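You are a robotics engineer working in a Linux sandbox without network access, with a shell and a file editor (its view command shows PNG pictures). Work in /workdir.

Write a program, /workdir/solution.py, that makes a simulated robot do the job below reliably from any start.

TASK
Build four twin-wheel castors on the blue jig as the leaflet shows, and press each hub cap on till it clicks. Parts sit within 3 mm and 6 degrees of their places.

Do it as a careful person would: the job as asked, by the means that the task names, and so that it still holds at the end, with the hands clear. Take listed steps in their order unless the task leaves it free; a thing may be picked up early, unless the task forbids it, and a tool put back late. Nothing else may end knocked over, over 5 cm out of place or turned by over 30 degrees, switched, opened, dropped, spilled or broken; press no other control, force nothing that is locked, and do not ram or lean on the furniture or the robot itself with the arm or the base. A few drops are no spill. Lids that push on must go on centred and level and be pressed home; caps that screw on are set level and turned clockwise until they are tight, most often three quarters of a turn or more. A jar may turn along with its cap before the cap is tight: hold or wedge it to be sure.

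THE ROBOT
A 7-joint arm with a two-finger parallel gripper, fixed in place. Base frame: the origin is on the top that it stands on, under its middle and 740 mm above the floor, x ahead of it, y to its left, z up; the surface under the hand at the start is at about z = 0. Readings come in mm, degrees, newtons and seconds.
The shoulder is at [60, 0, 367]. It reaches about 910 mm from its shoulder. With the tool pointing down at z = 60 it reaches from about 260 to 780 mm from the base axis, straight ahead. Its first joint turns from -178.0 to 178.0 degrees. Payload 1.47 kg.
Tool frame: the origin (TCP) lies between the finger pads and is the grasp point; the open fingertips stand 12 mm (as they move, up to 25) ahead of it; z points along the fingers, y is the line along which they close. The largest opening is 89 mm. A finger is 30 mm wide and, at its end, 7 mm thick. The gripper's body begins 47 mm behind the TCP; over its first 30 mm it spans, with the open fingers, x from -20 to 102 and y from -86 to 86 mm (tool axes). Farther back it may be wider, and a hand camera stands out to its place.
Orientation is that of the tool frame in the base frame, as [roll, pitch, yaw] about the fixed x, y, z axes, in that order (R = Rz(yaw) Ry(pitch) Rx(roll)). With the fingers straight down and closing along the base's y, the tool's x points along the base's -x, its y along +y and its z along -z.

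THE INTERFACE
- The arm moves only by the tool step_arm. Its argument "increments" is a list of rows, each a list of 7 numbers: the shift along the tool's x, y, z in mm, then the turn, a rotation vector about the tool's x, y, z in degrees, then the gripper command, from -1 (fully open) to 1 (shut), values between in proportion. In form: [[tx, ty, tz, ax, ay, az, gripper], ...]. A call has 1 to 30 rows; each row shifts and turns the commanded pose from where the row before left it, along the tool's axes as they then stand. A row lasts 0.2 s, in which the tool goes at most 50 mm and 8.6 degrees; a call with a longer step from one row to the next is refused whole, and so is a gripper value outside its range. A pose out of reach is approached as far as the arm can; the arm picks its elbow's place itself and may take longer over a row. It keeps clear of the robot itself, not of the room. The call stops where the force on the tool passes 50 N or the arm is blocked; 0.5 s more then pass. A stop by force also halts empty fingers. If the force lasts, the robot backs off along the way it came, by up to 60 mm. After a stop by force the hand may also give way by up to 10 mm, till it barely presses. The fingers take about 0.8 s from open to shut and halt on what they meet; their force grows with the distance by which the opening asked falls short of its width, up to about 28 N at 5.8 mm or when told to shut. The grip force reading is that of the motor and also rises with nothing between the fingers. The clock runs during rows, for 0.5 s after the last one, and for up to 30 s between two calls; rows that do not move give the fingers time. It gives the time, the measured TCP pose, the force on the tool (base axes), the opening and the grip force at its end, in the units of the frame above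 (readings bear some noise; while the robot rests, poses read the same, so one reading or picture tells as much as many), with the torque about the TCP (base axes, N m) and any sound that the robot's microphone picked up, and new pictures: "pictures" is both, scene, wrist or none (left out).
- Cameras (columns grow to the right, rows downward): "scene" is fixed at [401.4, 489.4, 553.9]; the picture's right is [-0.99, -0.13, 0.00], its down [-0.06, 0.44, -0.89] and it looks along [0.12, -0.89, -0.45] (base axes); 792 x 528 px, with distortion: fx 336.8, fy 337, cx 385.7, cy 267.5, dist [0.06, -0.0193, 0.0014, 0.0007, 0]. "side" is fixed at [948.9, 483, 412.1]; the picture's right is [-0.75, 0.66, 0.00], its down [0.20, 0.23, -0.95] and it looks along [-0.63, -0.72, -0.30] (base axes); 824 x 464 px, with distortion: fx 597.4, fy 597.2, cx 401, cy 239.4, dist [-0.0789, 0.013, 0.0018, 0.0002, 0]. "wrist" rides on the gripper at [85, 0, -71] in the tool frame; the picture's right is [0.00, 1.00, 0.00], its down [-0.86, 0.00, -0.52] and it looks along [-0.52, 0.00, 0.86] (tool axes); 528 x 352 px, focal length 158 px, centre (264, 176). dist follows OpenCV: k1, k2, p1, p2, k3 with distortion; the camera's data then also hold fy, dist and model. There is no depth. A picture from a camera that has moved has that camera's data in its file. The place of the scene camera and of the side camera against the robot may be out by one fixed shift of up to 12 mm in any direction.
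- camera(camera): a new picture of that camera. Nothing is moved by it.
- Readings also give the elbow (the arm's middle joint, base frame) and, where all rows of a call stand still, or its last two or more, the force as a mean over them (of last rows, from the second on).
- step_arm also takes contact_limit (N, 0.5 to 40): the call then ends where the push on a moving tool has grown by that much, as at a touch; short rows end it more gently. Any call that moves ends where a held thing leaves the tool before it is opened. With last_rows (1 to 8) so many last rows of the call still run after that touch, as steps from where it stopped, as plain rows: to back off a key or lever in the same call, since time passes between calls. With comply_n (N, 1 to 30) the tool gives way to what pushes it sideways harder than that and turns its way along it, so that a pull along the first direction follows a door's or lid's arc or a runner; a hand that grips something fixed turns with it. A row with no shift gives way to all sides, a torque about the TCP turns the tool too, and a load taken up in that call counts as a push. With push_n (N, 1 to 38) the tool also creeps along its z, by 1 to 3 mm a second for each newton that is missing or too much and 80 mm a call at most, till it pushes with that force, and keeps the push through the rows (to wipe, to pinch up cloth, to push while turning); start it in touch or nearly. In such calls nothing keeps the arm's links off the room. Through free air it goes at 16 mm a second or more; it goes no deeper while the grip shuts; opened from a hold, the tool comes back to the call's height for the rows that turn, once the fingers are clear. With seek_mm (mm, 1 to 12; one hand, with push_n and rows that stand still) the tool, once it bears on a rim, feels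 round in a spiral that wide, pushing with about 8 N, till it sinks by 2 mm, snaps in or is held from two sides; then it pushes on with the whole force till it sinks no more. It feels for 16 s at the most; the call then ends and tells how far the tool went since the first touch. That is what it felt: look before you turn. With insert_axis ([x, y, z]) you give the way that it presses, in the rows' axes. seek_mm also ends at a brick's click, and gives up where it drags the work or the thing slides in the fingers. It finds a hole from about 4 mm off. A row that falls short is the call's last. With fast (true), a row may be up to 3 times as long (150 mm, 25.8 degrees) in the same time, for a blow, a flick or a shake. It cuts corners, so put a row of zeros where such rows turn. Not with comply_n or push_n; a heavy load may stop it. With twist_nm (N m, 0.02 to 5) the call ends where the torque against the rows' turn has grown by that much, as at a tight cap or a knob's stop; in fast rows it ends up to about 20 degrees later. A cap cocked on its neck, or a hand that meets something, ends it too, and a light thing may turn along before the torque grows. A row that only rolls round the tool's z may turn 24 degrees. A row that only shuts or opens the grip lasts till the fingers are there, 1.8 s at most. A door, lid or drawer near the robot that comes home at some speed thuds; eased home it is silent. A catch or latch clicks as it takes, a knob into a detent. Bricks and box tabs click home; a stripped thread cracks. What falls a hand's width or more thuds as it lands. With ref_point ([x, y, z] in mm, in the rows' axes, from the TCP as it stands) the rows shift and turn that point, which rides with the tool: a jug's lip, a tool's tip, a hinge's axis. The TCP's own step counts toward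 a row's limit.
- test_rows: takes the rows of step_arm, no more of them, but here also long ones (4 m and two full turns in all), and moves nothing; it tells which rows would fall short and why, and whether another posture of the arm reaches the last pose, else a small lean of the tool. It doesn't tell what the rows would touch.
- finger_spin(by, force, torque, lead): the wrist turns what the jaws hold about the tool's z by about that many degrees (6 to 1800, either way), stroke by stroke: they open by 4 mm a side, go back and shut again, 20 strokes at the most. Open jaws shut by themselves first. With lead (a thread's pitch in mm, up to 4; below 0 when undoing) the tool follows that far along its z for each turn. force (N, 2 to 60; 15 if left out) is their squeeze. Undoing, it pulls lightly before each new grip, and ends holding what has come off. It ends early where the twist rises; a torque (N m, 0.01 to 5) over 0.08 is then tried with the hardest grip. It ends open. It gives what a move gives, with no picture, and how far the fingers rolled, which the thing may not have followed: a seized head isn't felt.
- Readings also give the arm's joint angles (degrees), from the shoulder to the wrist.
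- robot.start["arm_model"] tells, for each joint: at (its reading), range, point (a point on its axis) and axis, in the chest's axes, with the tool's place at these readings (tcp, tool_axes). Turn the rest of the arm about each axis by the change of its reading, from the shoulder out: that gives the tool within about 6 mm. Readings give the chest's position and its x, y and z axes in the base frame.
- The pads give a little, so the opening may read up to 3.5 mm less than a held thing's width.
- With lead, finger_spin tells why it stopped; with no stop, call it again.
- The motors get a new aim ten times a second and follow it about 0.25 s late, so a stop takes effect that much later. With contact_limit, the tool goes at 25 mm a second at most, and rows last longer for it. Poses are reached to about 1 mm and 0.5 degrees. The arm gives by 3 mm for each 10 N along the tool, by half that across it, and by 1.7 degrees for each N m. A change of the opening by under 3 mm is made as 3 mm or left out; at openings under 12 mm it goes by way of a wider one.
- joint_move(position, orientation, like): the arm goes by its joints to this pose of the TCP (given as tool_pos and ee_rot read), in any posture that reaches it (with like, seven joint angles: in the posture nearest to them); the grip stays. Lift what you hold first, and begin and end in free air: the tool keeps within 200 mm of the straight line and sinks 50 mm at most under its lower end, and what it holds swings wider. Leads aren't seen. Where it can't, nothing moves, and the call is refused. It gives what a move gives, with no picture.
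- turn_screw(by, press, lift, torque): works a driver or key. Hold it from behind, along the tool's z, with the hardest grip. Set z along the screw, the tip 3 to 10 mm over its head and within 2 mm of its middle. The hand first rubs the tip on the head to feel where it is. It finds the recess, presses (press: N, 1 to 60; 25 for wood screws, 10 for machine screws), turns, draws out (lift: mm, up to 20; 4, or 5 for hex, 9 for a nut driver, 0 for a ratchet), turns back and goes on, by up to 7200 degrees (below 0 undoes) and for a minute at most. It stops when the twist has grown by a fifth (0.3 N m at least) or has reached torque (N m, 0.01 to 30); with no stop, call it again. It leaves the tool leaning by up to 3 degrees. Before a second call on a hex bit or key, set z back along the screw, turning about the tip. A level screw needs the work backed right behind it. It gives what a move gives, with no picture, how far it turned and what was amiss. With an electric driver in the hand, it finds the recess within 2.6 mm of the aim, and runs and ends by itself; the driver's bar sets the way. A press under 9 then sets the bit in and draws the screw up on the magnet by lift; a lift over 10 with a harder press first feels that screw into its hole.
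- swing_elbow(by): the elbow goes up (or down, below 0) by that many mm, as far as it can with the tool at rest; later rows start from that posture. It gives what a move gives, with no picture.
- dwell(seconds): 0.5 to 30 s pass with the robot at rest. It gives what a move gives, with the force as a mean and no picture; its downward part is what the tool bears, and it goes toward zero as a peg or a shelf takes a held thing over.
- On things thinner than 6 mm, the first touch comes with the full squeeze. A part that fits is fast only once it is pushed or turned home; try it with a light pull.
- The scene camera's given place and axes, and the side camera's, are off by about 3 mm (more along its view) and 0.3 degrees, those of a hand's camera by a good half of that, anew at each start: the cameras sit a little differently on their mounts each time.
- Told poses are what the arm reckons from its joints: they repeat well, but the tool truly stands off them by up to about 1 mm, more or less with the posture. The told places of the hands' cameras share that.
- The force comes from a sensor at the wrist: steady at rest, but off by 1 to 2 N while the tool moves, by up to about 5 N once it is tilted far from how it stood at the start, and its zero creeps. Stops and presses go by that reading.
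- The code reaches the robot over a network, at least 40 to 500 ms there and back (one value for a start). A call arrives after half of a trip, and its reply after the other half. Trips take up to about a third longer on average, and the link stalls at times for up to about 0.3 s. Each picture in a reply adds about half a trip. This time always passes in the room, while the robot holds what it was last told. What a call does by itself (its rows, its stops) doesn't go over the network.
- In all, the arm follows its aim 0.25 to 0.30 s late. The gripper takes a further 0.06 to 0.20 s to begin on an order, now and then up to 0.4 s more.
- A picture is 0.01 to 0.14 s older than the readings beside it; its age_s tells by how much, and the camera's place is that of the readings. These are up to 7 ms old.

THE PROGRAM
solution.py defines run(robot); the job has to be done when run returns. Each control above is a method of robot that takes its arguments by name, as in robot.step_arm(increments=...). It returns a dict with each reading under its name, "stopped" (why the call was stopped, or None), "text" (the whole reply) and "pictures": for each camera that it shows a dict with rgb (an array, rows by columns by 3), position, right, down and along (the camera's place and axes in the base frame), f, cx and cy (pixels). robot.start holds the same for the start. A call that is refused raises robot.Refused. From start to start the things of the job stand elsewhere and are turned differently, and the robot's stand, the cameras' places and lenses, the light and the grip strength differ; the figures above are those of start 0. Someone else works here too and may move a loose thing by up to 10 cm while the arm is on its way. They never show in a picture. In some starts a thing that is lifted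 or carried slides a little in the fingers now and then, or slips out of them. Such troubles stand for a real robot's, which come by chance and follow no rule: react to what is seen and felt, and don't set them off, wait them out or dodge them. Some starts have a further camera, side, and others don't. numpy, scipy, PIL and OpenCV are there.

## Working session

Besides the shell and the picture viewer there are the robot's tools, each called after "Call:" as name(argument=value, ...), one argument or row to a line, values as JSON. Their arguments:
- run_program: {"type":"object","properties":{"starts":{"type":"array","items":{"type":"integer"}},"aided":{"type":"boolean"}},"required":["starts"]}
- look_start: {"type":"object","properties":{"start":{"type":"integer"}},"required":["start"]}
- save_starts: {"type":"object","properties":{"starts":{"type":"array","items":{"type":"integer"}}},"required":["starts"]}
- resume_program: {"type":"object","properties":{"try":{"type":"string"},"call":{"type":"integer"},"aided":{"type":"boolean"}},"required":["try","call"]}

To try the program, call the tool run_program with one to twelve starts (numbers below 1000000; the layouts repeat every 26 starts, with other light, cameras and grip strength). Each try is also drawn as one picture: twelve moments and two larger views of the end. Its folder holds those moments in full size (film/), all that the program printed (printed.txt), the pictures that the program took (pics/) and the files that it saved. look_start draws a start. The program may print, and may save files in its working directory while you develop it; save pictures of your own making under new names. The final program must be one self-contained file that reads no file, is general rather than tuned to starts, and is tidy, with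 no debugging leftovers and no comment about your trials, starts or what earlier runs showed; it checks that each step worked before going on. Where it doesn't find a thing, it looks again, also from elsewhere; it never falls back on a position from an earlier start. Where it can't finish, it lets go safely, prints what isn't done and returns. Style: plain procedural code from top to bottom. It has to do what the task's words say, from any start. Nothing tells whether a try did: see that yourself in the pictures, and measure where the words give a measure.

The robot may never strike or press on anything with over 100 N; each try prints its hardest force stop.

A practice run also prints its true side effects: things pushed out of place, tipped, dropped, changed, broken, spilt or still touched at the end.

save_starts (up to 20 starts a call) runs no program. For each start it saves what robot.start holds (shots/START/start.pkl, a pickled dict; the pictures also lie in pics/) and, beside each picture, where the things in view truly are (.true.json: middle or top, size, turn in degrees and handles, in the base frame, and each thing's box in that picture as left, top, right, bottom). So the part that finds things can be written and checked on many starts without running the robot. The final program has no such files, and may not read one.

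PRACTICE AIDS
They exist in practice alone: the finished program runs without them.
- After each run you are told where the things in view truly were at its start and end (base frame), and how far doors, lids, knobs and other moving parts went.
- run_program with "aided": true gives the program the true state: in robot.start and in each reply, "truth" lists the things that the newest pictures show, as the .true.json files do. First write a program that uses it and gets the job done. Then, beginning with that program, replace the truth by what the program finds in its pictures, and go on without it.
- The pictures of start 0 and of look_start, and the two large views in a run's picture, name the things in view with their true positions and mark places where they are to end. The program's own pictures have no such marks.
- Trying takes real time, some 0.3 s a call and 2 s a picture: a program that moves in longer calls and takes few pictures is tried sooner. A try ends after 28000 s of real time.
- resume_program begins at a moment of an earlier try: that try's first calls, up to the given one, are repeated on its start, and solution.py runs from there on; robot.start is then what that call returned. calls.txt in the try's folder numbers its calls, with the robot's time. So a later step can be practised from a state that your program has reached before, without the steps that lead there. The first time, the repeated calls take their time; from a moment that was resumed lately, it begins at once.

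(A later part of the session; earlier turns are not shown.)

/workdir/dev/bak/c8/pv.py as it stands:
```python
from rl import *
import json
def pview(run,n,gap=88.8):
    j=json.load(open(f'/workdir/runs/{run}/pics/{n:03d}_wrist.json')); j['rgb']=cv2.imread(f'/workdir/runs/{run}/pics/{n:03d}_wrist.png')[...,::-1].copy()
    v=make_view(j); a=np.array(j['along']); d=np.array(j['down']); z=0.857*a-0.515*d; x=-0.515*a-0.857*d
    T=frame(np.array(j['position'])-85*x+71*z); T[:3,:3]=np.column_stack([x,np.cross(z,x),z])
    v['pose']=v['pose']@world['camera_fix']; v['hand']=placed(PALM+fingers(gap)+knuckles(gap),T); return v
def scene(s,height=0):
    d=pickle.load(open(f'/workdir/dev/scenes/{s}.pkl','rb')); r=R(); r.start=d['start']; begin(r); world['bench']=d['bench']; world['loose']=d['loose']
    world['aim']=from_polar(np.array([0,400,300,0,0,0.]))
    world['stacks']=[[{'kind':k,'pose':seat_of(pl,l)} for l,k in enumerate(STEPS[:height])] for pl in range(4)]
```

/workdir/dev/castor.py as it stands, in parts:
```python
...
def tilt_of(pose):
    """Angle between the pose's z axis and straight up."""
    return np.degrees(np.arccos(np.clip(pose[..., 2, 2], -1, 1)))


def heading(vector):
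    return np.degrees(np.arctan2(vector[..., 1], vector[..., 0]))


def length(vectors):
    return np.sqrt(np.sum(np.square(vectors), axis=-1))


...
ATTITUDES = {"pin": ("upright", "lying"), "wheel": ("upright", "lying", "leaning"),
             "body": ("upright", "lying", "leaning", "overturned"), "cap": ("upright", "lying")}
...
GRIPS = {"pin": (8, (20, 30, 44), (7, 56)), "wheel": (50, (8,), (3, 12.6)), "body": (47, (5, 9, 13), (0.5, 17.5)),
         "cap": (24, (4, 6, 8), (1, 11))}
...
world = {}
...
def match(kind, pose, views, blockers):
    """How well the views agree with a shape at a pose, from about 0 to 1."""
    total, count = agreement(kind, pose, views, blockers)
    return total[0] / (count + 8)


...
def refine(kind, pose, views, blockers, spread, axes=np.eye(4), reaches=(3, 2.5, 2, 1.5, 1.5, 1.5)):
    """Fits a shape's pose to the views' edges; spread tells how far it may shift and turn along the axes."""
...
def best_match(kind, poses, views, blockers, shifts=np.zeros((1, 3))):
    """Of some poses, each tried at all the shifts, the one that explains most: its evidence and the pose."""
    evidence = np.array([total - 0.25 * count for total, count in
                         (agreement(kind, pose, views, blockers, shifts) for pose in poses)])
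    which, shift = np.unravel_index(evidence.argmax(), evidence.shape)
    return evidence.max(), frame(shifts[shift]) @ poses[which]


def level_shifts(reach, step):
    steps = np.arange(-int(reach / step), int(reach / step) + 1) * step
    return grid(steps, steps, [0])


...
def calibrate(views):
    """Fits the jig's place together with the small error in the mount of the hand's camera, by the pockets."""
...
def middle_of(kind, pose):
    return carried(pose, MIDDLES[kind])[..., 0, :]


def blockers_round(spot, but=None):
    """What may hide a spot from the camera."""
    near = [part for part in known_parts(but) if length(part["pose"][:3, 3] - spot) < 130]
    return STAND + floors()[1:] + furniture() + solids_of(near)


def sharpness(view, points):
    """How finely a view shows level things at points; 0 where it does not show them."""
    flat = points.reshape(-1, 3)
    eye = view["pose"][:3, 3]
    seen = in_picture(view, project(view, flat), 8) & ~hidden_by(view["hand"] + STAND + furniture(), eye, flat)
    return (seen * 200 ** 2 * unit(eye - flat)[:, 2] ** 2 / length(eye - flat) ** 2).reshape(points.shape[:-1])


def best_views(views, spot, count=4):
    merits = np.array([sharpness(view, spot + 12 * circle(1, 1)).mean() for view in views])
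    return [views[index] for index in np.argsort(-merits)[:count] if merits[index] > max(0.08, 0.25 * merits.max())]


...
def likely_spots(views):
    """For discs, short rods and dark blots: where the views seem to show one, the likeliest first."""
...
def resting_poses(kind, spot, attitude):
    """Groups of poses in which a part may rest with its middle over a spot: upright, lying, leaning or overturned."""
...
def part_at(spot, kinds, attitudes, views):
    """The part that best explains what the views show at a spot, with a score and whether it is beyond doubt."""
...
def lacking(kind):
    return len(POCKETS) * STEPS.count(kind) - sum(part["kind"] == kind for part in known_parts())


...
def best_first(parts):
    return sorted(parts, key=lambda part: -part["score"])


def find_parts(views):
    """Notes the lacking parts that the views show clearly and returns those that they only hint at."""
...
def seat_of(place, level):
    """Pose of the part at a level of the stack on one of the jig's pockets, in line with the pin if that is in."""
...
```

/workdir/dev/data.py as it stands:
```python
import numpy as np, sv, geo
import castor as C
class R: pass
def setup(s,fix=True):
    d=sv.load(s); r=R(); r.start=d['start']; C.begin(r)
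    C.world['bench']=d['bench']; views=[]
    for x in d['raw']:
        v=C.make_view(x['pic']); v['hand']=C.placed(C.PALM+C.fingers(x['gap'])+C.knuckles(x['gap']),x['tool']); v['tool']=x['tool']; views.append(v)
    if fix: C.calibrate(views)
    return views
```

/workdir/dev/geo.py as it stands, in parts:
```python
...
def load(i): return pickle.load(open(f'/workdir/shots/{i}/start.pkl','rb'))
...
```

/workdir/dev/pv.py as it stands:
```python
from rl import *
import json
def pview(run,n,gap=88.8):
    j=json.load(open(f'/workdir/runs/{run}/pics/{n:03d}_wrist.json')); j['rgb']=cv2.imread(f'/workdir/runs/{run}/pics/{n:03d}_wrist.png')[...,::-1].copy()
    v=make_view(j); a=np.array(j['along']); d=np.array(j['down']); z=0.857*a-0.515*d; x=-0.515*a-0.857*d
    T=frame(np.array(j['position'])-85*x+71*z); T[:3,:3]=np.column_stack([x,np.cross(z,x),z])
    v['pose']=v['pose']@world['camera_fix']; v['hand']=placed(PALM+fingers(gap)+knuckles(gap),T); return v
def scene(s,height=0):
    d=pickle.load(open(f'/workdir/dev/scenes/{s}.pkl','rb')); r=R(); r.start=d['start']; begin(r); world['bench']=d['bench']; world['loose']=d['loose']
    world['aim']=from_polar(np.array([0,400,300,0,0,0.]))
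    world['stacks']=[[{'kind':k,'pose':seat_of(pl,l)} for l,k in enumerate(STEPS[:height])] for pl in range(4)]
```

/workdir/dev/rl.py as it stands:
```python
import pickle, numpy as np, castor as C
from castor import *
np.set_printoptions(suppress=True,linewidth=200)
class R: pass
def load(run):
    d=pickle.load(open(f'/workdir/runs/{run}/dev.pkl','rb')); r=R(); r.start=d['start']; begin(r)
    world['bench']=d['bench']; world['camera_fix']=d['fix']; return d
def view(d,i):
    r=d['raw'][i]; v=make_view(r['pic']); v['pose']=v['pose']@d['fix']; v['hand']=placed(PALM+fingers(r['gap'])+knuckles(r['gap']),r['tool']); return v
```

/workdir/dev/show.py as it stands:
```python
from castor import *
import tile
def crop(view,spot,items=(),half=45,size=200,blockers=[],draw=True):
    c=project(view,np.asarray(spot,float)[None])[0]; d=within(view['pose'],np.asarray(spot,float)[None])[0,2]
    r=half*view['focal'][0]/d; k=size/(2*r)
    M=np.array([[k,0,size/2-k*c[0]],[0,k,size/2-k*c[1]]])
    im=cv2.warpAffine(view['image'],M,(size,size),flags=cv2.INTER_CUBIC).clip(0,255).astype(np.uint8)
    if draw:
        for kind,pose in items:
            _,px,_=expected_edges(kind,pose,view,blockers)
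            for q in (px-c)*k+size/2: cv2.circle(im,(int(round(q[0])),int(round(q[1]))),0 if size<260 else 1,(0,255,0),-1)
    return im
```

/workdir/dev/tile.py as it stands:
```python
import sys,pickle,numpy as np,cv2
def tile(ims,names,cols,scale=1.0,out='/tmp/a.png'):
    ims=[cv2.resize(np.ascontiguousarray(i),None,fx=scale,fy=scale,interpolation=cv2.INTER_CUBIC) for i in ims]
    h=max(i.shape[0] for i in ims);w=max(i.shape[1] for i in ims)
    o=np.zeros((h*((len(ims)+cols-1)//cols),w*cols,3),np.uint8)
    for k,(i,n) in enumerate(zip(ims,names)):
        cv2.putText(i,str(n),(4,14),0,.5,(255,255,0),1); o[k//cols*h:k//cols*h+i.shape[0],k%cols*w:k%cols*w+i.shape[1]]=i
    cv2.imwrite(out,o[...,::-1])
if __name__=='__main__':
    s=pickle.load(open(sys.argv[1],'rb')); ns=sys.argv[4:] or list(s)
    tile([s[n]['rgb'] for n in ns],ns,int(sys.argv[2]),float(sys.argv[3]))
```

View /workdir/runs/040_start148/film.png

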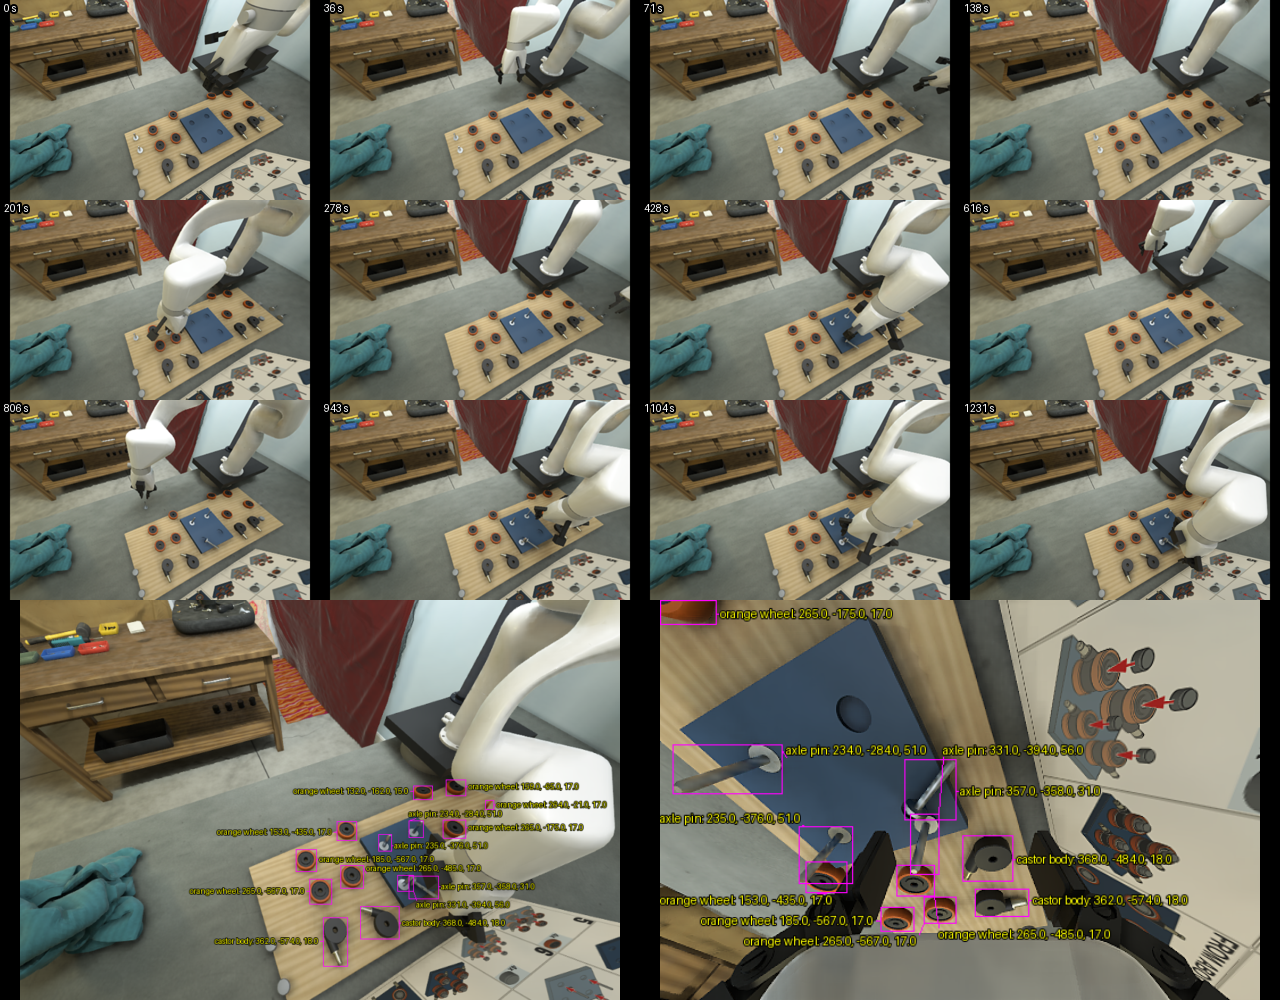

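```bash
cd /workdir/runs/040_start148; grep -c . calls.txt; grep -n camera calls.txt | awk '{print $1,$2}' | tr '\n' ';' | cut -c1-4000; echo; ls pics | grep wrist.png | tr '\n' ' ' | sed 's/_wrist.png//g'
```

```text
886
7:7 10.1;10:10 12.8;14:14 18.7;19:19 26.9;23:23 30.8;27:27 34.6;31:31 38.5;37:37 45.6;40:40 48.2;44:44 51.8;48:48 56.0;52:52 60.1;56:56 63.8;60:60 69.1;64:64 73.2;72:72 114.5;77:77 120.0;82:82 125.7;88:88 134.8;93:93 140.3;98:98 145.8;104:104 153.9;109:109 159.3;114:114 164.8;123:123 190.2;132:132 202.9;141:141 213.3;152:152 225.9;157:157 233.3;168:168 248.4;177:177 257.8;185:185 267.0;192:192 277.8;215:215 318.9;220:220 325.3;226:226 332.5;232:232 340.5;242:242 354.6;258:258 375.0;263:263 380.5;268:268 386.0;274:274 394.3;279:279 399.9;284:284 405.3;290:290 413.7;295:295 419.5;300:300 425.1;306:306 433.7;311:311 439.2;316:316 444.7;322:322 452.1;325:325 455.4;328:328 458.2;331:331 461.0;337:337 467.6;340:340 470.6;345:345 477.5;350:350 482.9;353:353 485.4;356:356 489.5;360:360 493.8;363:363 496.5;371:371 538.3;376:376 543.9;381:381 549.5;387:387 558.5;392:392 563.8;397:397 569.3;405:405 579.5;410:410 585.5;415:415 591.7;424:424 603.0;430:430 609.9;436:436 616.6;446:446 632.2;451:451 637.7;456:456 643.1;461:461 650.0;464:464 652.5;467:467 654.9;473:473 663.1;478:478 668.6;483:483 674.1;489:489 682.3;493:493 686.8;497:497 690.9;500:500 694.8;504:504 698.1;507:507 701.5;511:511 706.2;515:515 710.1;519:519 713.9;523:523 718.1;528:528 725.0;533:533 745.5;536:536 747.9;539:539 750.4;544:544 769.4;567:567 807.1;573:573 814.2;579:579 821.3;585:585 829.1;595:595 841.6;603:603 849.3;620:620 869.1;629:629 879.5;634:634 885.0;639:639 890.4;645:645 898.7;650:650 904.3;655:655 910.0;661:661 918.6;666:666 924.1;671:671 929.9;677:677 938.5;682:682 944.0;687:687 949.4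;693:693 958.0;696:696 961.3;699:699 964.0;702:702 966.8;707:707 974.2;710:710 977.1;715:715 982.8;720:720 989.3;723:723 991.9;726:726 995.2;729:729 997.8;732:732 1000.4;739:739 1041.4;744:744 1047.2;749:749 1052.7;758:758 1064.7;763:763 1070.2;768:768 1075.6;775:775 1085.6;780:780 1091.8;785:785 1097.9;792:792 1108.5;797:797 1114.8;802:802 1120.5;808:808 1128.7;813:813 1134.3;818:818 1139.8;825:825 1148.5;829:829 1152.4;833:833 1156.4;836:836 1159.5;840:840 1162.8;843:843 1165.4;847:847 1169.2;851:851 1173.3;855:855 1176.8;859:859 1180.8;864:864 1187.2;874:874 1214.4;880:880 1222.9;886:886 1231.0;

000 008 012 017 023 028 032 037 044 048 052 057 062 066 071 076 086 092 098 105 111 117 124 129 135 146 156 166 178 183 195 205 214 221 249 254 261 267 278 295 300 306 312 317 323 329 334 339 346 351 356 363 366 369 372 378 381 387 392 395 398 402 405 414 419 424 431 436 441 449 455 460 469 475 482 492 497 502 508 511 514 520 525 530 536 541 545 548 552 555 559 563 567 571 577 582 585 588 594 620 626 632 638 648 657 674 683 688 693 700 705 710 716 721 726 732 738 743 749 752 755 758 763 766 771 776 779 783 786 789 796 802 807 816 821 826 833 838 843 851 856 861 867 872 877 884 888 892 895 900 903 907 911 915 919 924 934 940 947 
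```

```bash
cd /workdir/dev && cat > t_148.py <<'E'
from pv import *
import show,tile,glob
RUN='040_start148'
ns=[int(f.split('/')[-1][:3]) for f in sorted(glob.glob(f'/workdir/runs/{RUN}/pics/*wrist.json'))]
ns.sort()
scene(18); loose=world['loose']; world['loose']=[]
calibrate([pview(RUN,n) for n in (8,12,17)]); print(world['bench'][:3,3],world['camera_fix'][:3,3])
world['stacks']=[[{'kind':'pin','pose':seat_of(p,0)}] if p<2 else [] for p in range(4)]
print([seat_of(p,0)[:3,3].round() for p in range(4)])
if __name__=='__main__':
    sel=[n for n in ns if 278<=n<=594]
    V=[pview(RUN,n) for n in sel]; spot=np.array([350,-362,31.])
    good=[(n,v) for n,v in zip(sel,V) if sharpness(v,spot[None])[0]>0.15]
    tile.tile([show.crop(v,spot,half=70,size=280) for n,v in good],[f'{n} {sharpness(v,spot[None])[0]:.2f}' for n,v in good],6)
E
OMP_NUM_THREADS=1 python3 t_148.py
```

```text
[ 279.92461318 -329.17093977   -0.00000002] [-0.89160775 -0.92165264 -1.84797167]
[array([ 234., -375.,   21.]), array([ 234., -283.,   21.]), array([ 326., -375.,   21.]), array([ 326., -283.,   21.])]
```

View /tmp/a.png

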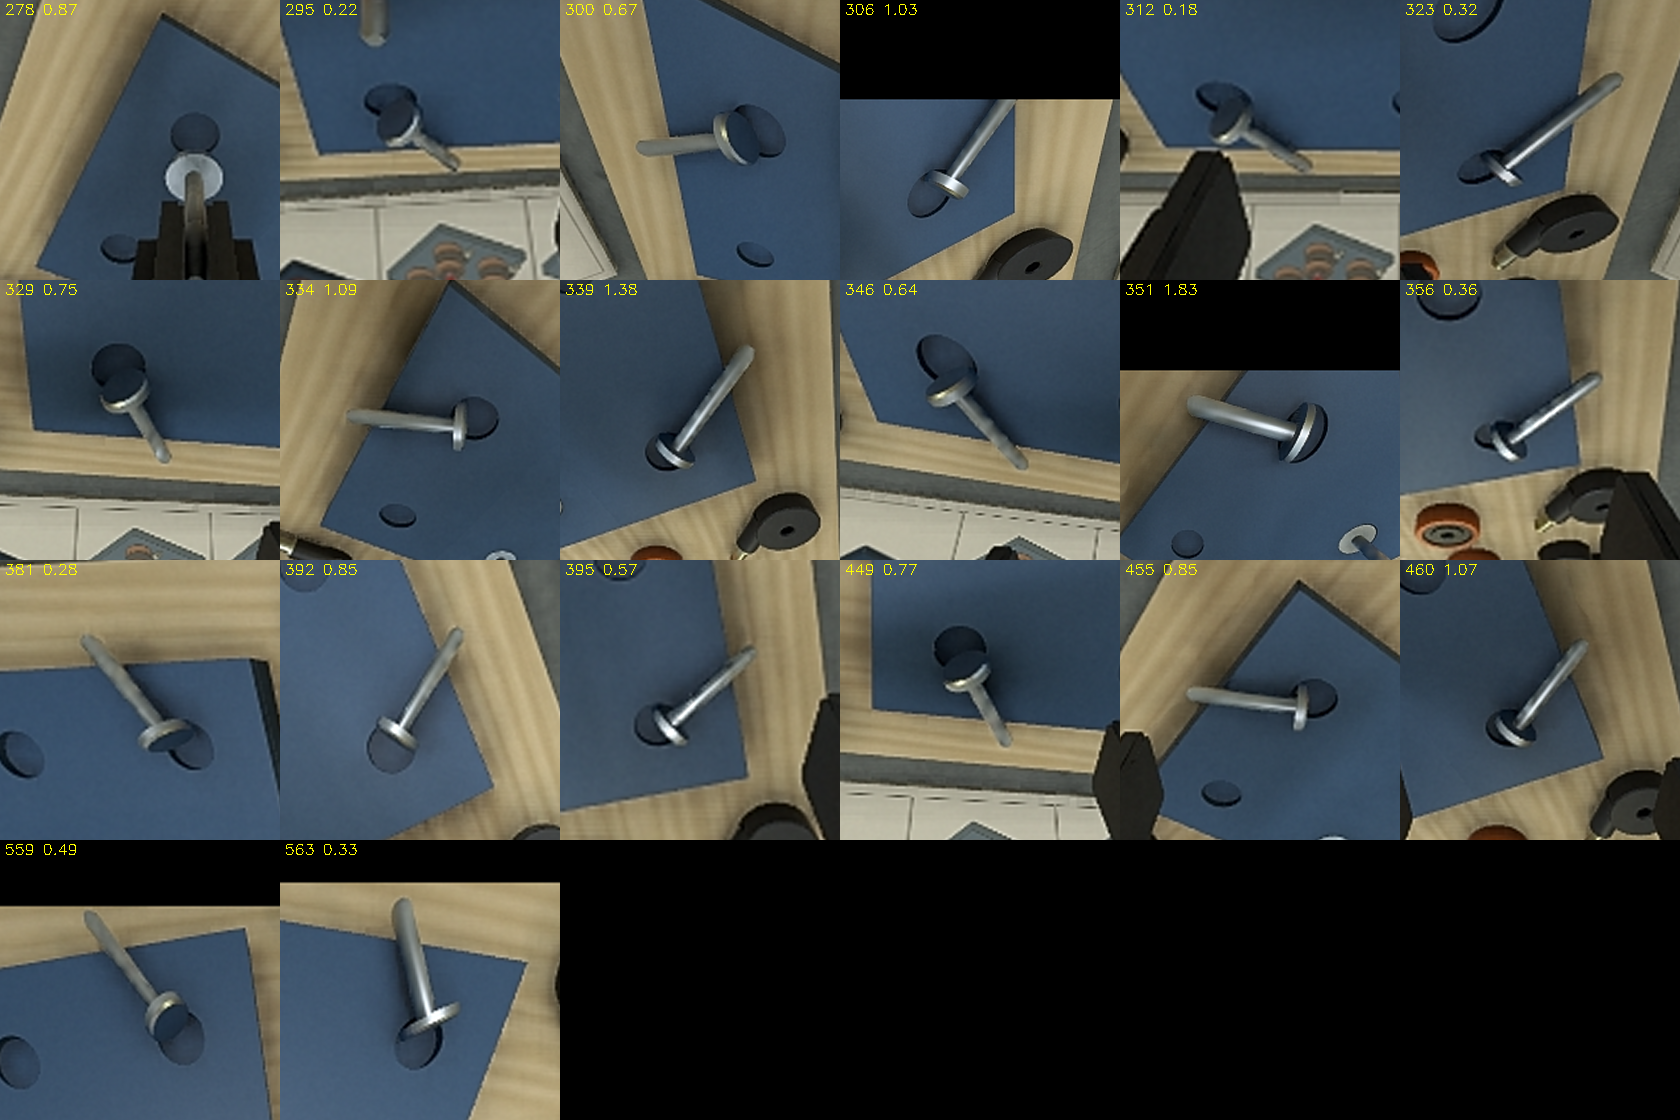

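```bash
cd /workdir/dev && cat > t_tmp.py <<'E'
from t_148 import *
def d(p): return p['kind'],middle_of(p['kind'],p['pose']).round(1),round(tilt_of(p['pose'])),round(heading(p['pose'][:3,2])),round(p['score'],2),p['sure']
V=[pview(RUN,n) for n in ns if 363<=n<=405]
print([n for n in ns if 363<=n<=405])
S=likely_spots(V)
for k in S: print(k,S[k][:12].round()[:,:2].tolist())
doubts=find_parts(V)
print('loose',[lacking(k) for k in GRIPS])
for p in best_first(doubts): print('doubt',d(p))
W=[pview(RUN,n) for n in (449,455,460)]
ims=[]
for p in doubts:
    spot=middle_of(p['kind'],p['pose'])
    if length(spot[:2]-(357,-358))<40:
        for q in (part_at(spot,['pin'],['lying'],W),part_at(spot,['cap','pin'],['upright'],W),part_at(spot,['cap'],ATTITUDES['cap'],W)):
            print(d(p),'->',d(q)); ims+=[show.crop(v,(350,-362,31),[(q['kind'],q['pose'])],half=60,size=280) for v in W]
q=part_at(np.array([357,-358,31.]),['pin'],['lying'],W); print('true',d(q)); ims+=[show.crop(v,(350,-362,31),[(q['kind'],q['pose'])],half=60,size=280) for v in W]
tile.tile(ims,range(99),6)
E
OMP_NUM_THREADS=1 python3 t_tmp.py
```

```text
[ 279.92461318 -329.17093977   -0.00000002] [-0.89160775 -0.92165264 -1.84797167]
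[array([ 234., -375.,   21.]), array([ 234., -283.,   21.]), array([ 326., -375.,   21.]), array([ 326., -283.,   21.])]
[363, 366, 369, 372, 378, 381, 387, 392, 395, 398, 402, 405]
small [[315.0, -698.0], [385.0, -696.0], [352.0, -34.0], [264.0, -20.0], [266.0, -482.0], [265.0, -568.0], [159.0, -65.0], [264.0, -173.0], [185.0, -566.0], [151.0, -434.0], [285.0, 49.0], [129.0, -166.0]]
large [[264.0, -20.0], [265.0, -566.0], [264.0, -173.0], [132.0, -162.0], [185.0, -566.0], [154.0, -434.0], [265.0, -485.0], [157.0, -65.0], [382.0, -470.0], [345.0, -86.0], [346.0, -572.0], [345.0, -173.0]]
rod [[148.0, -83.0], [286.0, -485.0], [134.0, -182.0], [138.0, -140.0], [151.0, -457.0], [275.0, -466.0], [280.0, -8.0], [263.0, -154.0], [170.0, -581.0], [280.0, -551.0], [278.0, -583.0], [146.0, -413.0]]
blot [[263.0, -566.0], [265.0, -485.0], [130.0, 5.0], [261.0, -22.0], [264.0, -175.0], [126.0, -163.0], [185.0, -566.0], [379.0, -470.0], [349.0, -571.0], [359.0, -479.0], [369.0, -588.0], [350.0, -175.0]]
loose [2, 0, 0, 1]
doubt ('cap', array([284.8,  47.8,  10.3]), 38, 94, np.float64(0.55), np.False_)
doubt ('pin', array([332. ,  98.5,   8. ]), 99, 91, np.float64(0.49), np.False_)
doubt ('cap', array([ 129.5, -127.1,   15. ]), 0, -5, np.float64(0.29), np.False_)
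doubt ('pin', array([ 341.1, -373.7,   33.1]), 99, -179, np.float64(0.25), np.False_)
doubt ('pin', array([-152.9, -154.7,    8. ]), 99, -176, np.float64(0.23), np.False_)
doubt ('pin', array([362.3,  45.2,  15.3]), 99, -179, np.float64(0.23), np.False_)
doubt ('pin', array([142.4,  -9.9,  16.8]), 99, 108, np.float64(0.23), np.False_)
doubt ('body', array([393.2,  18.8,   9. ]), 180, -172, np.float64(0.23), np.False_)
doubt ('pin', array([344.1, -55.5,  17. ]), 99, -158, np.float64(0.2), np.False_)
('pin', array([ 341.1, -373.7,   33.1]), 99, -179, np.float64(0.25), np.False_) -> ('pin', array([ 340.9, -366. ,   33. ]), 99, 28, np.float64(0.21), np.False_)
('pin', array([ 341.1, -373.7,   33.1]), 99, -179, np.float64(0.25), np.False_) -> ('cap', array([ 336.6, -368.1,   31. ]), 0, -25, np.float64(0.08), np.False_)
('pin', array([ 341.1, -373.7,   33.1]), 99, -179, np.float64(0.25), np.False_) -> ('cap', array([ 336.6, -368.1,   31. ]), 0, -25, np.float64(0.08), np.False_)
true ('pin', array([ 355.2, -357.6,   32.5]), 99, 31, np.float64(0.41), np.False_)
```

View /tmp/a.png

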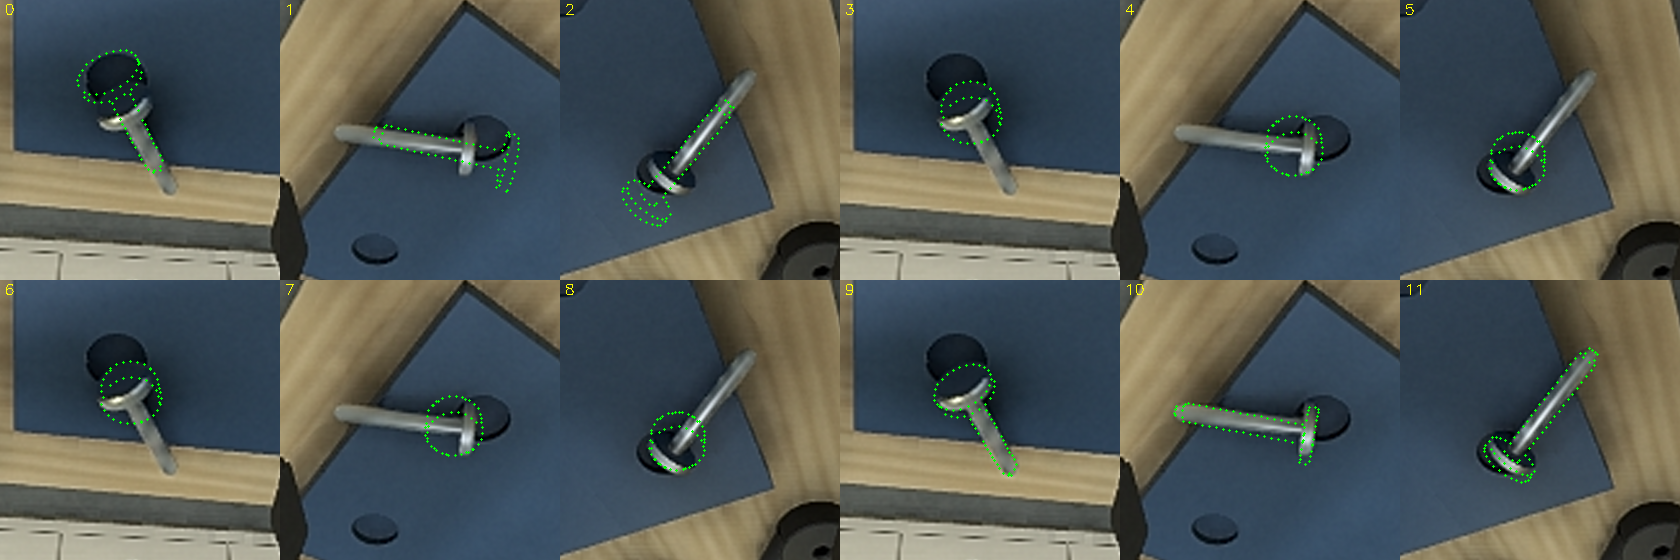

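```bash
cd /workdir/runs; cat 03*/log.txt 02*/log.txt 2>/dev/null | grep ' feel ' | python3 -c "
import sys,re,numpy as np
z=[float(re.findall(r'\[([^\]]*)\]',l)[0].split()[2]) for l in sys.stdin]
z=np.array(z); print(len(z),np.percentile(z,[0,1,5,50,95,99,100]),np.sort(z)[-15:])"; grep -l ' feel ' 03*/log.txt | wc -l; grep -h "insp pin" 03*/log.txt | awk '$7=="pin"' | cut -c1-100 | sort -k8 -n | awk '{print $5,$8,$10}' | tr '\n' ';'
```

```text
259 [-2.9   -1.526 -0.3    0.4    1.2    3.41  18.9  ] [ 1.2  1.2  1.2  1.2  1.3  1.3  1.4  1.4  1.4  1.6  1.8  3.2  3.7 13.2
 18.9]
16
0.39 0 99.0;0.39 0 99.0;0.22 0.07 99.0;0.25 0.1 99.0;0.22 0.12 99.0;0.25 0.12 99.0;0.21 0.13 99.0;0.23 0.14 99.0;0.21 0.15 99.0;0.22 0.15 99.0;0.39 0.16 99.0;0.28 0.17 99.0;0.2 0.17 99.0;0.21 0.17 99.0;0.23 0.17 99.0;0.24 0.17 99.0;0.26 0.18 99.0;0.26 0.19 99.0;0.27 0.19 99.0;0.29 0.2 99.0;0.22 0.21 99.0;0.24 0.22 99.0;0.26 0.22 99.0;0.26 0.24 99.0;0.23 0.25 99.0;0.21 0.28 99.0;0.29 0.31 0.0;0.45 0.38 99.0;0.49 0.41 99.0;0.33 0.42 99.0;0.45 0.44 99.0;0.34 0.44 99.0;0.44 0.45 99.0;0.31 0.45 99.0;0.45 0.45 99.0;0.48 0.46 99.0;0 0.46 99.0;0.45 0.47 99.0;0.32 0.47 99.0;0.5 0.48 99.0;0.47 0.49 99.0;0 0.49 99.0;0.48 0.49 99.0;0.48 0.49 99.0;0 0.5 99.0;0 0.5 99.0;0.42 0.51 99.0;0.46 0.52 99.0;0 0.52 99.0;0.51 0.53 99.0;0 0.53 0.0;0.45 0.55 99.0;0 0.56 0.0;0 0.56 0.0;0 0.58 0.0;0 0.58 0.0;0.57 0.59 99.0;0 0.59 0.0;0 0.59 0.0;0.51 0.61 99.0;0.56 0.61 99.0;0 0.61 0.0;0 0.61 0.0;0 0.61 0.0;0.5 0.62 99.0;0 0.62 0.0;0 0.63 0.0;0.51 0.64 99.0;0.44 0.64 99.0;0 0.65 0.0;
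```

```bash
cd /workdir/dev; cat t_insp.py | head -40; cat t_find.py | head -50; ls /workdir/runs/*/dev.pkl | wc -l; du -sh /workdir/runs; df -h /workdir | tail -1
```

```text
from rl import *
import glob,sys
from multiprocessing import Pool
cv2.setNumThreads(1)
def one(f):
    run=f.split('/')[-2]; d=load(run); seen=set(); o=[]
    for e in d['log']:
        if e[1]=='insp' and e[3]['kind']=='cap':
            (a,b),_,dd,p=e; views=[view(d,i) for i in range(a,b)]
            pos=within(d['bench'],middle_of('cap',p['pose'])); key=tuple((pos[:2]//20))
            if key in seen and not (pos[0]>140 and pos[1]>350): continue
            seen.add(key)
            spot=middle_of(dd['kind'],dd['pose']); q=part_at(spot,['cap','pin'],['upright'],views)
            if q['kind']!='pin': q=part_at(spot,['cap'],ATTITUDES['cap'],views)
            o.append(f"{run} {a} {pos.round()} t {tilt_of(p['pose']):.0f} {p['score']:.2f} -> {q['kind']} t {tilt_of(q['pose']):.0f} {q['score']:.2f} col {colour_match('cap',q['pose'],views):.2f} d {length(middle_of('cap',q['pose'])-middle_of('cap',p['pose'])):.1f}")
    return '\n'.join(o)
with Pool(2) as P:
    for o in P.imap(one,sorted(glob.glob('/workdir/runs/02[12]*/dev.pkl'))): print(o)
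from castor import *
import data, geo, sys, time, pickle
from multiprocessing import Pool
cv2.setNumThreads(1)
N={'axle pin':'pin','orange wheel':'wheel','castor body':'body'}
def one(s):
    views=data.setup(s); t=time.time(); D=find_parts(views); world["rejected"]=D; T=geo.truth(s)
    o=f'{s:2d} {time.time()-t:4.1f}s '
    for k in ('wheel','body','pin','cap'):
        P=[p for p in world['loose'] if p['kind']==k]; tt=np.array([t['centre'] for t in T if N.get(t['name'])==k])
        e=[length(tt-(carried(p['pose'],(15,0,9))[0] if k=='body' else middle_of(k,p['pose']))).min() for p in P] if len(tt) else [0]
        rej=[p['score'] for p in world.get('rejected',[]) if p['kind']==k and is_free(middle_of(k,p['pose']))]
        o+=f"| {k} {len(P)} min {min([p['score'] for p in P]+[1]):.2f} rej {max(rej+[0]):.2f} e {max(e+[0]):.1f} "+''.join(f"t{tilt_of(p['pose']):.0f} " for p in P if tilt_of(p['pose'])>1)
    pickle.dump([(p['kind'],p['pose'],p['score']) for p in world['loose']],open(f'/tmp/found{s}.pkl','wb'))
    return o
if __name__=='__main__':
    with Pool(2) as p:
        for o in p.imap(one,list(map(int,sys.argv[1:])) or range(26)): print(o,flush=True)
14
3.6G	/workdir/runs
/dev/vda        252G  5.4G   76G   7% /
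```

```bash
cd /workdir/dev && cat > t_pin.py <<'E'
from pv import *
import glob,sys
from multiprocessing import Pool
cv2.setNumThreads(1)
def variants(spot,views):
    views,blockers=best_views(views,spot),blockers_round(spot); o=[]
    poses=resting_poses('pin',spot,'lying')[0]
    for reach,free in ((8,0),(20,0),(20,1)):
        p=best_match('pin',poses,views,blockers,level_shifts(reach,2))[1]
        p=refine('pin',p,views,blockers,(4,4,0.3,0.3,0.3,10))
        if free: p=refine('pin',p,views,blockers,(4,4,1,2,2,10))
        o.append(f"{match('pin',p,views,blockers):.2f} {middle_of('pin',p).round(1)} t{tilt_of(p):.0f}")
    return ' | '.join(o)
def one(f):
    run=f.split('/')[-2]; d=load(run); o=[]
    for e in d['log']:
        if e[1]=='insp' and e[2]['kind']=='pin' and tilt_of(e[2]['pose'])>45 and e[0][1]>e[0][0]:
            (a,b),_,dd,p=e; views=[view(d,i) for i in range(a,b)]
            o.append(variants(middle_of('pin',dd['pose']),views)+f' {run} {a}')
    return o
if __name__=='__main__':
    import t_148
    print(variants(np.array([341.1,-373.7,33.1]),[pview(t_148.RUN,n) for n in (449,455,460)]))
    with Pool(2) as P:
        for o in sorted(sum(P.map(one,sorted(glob.glob('/workdir/runs/*/dev.pkl'))),[])): print(o)
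E
OMP_NUM_THREADS=1 timeout 570 python3 t_pin.py
```

```text
[ 279.92461318 -329.17093977   -0.00000002] [-0.89160775 -0.92165264 -1.84797167]
[array([ 234., -375.,   21.]), array([ 234., -283.,   21.]), array([ 326., -375.,   21.]), array([ 326., -283.,   21.])]
0.21 [ 340.9 -366.    33. ] t99 | 0.39 [ 355.1 -357.5   32.8] t99 | 0.44 [ 355.3 -357.6   31.8] t99
0.15 [357.5  88.5  33. ] t99 | 0.23 [354.3  86.4  32.8] t99 | 0.24 [354.3  86.4  33. ] t99 034_start53 166
0.15 [398.5 540.3  16.9] t99 | 0.17 [377. 547.  17.] t99 | 0.18 [376.9 547.2  16.7] t100 034_start56 76
0.17 [395.2 545.7  15.3] t99 | 0.15 [372.3 547.8  17. ] t99 | 0.16 [372.4 547.9  16.8] t101 034_start56 59
0.19 [ 419.3 -148.    17.1] t99 | 0.24 [ 417.7 -149.4   17.1] t99 | 0.23 [ 417.5 -149.3   17.8] t98 034_start53 163
0.22 [373.9 419.4  16.9] t99 | 0.20 [378.5 433.   17.1] t99 | 0.21 [378.5 433.   17. ] t100 034_start56 73
0.22 [374.8 418.2  17.1] t99 | 0.22 [374.8 418.2  17.1] t99 | 0.21 [374.9 418.3  17.1] t100 034_start56 53
0.38 [ 286.4 -234.8   17.1] t99 | 0.38 [ 286.4 -234.8   17.1] t99 | 0.38 [ 286.4 -235.    17.5] t99 034_start53 151
0.42 [425.2 136.8  32.9] t99 | 0.42 [425.2 136.8  32.9] t99 | 0.42 [425.1 136.8  33.3] t98 034_start53 157
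0.44 [ 285.8 -233.8   16.8] t99 | 0.44 [ 285.8 -233.8   16.8] t99 | 0.43 [ 286.1 -234.2   16.7] t98 034_start53 50
0.44 [425.1 136.8  33. ] t99 | 0.44 [425.1 136.8  33. ] t99 | 0.44 [425.  137.   33.4] t98 034_start53 85
0.45 [ 285.2 -233.2   16.6] t99 | 0.45 [ 285.2 -233.2   16.6] t99 | 0.47 [ 285.3 -233.1   15.6] t99 034_start53 181
0.45 [ 285.2 -233.3   16.7] t99 | 0.45 [ 285.2 -233.3   16.7] t99 | 0.46 [ 285.4 -233.2   15.9] t99 035_start53 15
0.45 [425.3 136.7  33. ] t99 | 0.45 [425.3 136.7  33. ] t99 | 0.45 [425.2 136.9  33.6] t98 035_start53 18
0.46 [ 285.2 -233.2   16.7] t99 | 0.46 [ 285.2 -233.2   16.7] t99 | 0.44 [ 285.3 -233.2   15.8] t99 034_start53 114
0.47 [ 285.  -233.2   16.6] t99 | 0.47 [ 285.  -233.2   16.6] t99 | 0.46 [ 285.1 -233.    15.7] t99 034_start53 82
0.47 [425.2 136.4  32.9] t99 | 0.47 [425.2 136.4  32.9] t99 | 0.47 [425.3 136.5  33. ] t99 034_start53 120
0.47 [445.2 393.6   7.8] t99 | 0.47 [445.2 393.6   7.8] t99 | 0.45 [445.2 393.7   7.1] t99 029_start37 16
0.49 [253.7 336.6   7.8] t99 | 0.49 [253.7 336.6   7.8] t99 | 0.53 [253.5 336.7   7.3] t98 034_start53 225
0.49 [280.2 341.3   7.7] t99 | 0.49 [280.2 341.3   7.7] t99 | 0.51 [280.1 341.4   7. ] t99 034_start53 148
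0.50 [ 282.4 -311.5    7.7] t99 | 0.50 [ 282.4 -311.5    7.7] t99 | 0.51 [ 282.3 -311.4    7.5] t98 034_start56 120
0.52 [514.9 207.5  17. ] t99 | 0.52 [514.9 207.5  17. ] t99 | 0.63 [515.6 206.4  16.1] t100 029_start37 12
0.62 [323.6 582.9   7.8] t99 | 0.62 [323.6 582.9   7.8] t99 | 0.62 [323.2 582.6   6.6] t100 034_start56 50
0.64 [323.3 582.8   7.7] t99 | 0.64 [323.3 582.8   7.7] t99 | 0.63 [323.2 582.8   7. ] t99 034_start56 15
0.64 [323.4 582.8   7.7] t99 | 0.64 [323.4 582.8   7.7] t99 | 0.64 [323.  582.7   6.4] t100 034_start56 108
```

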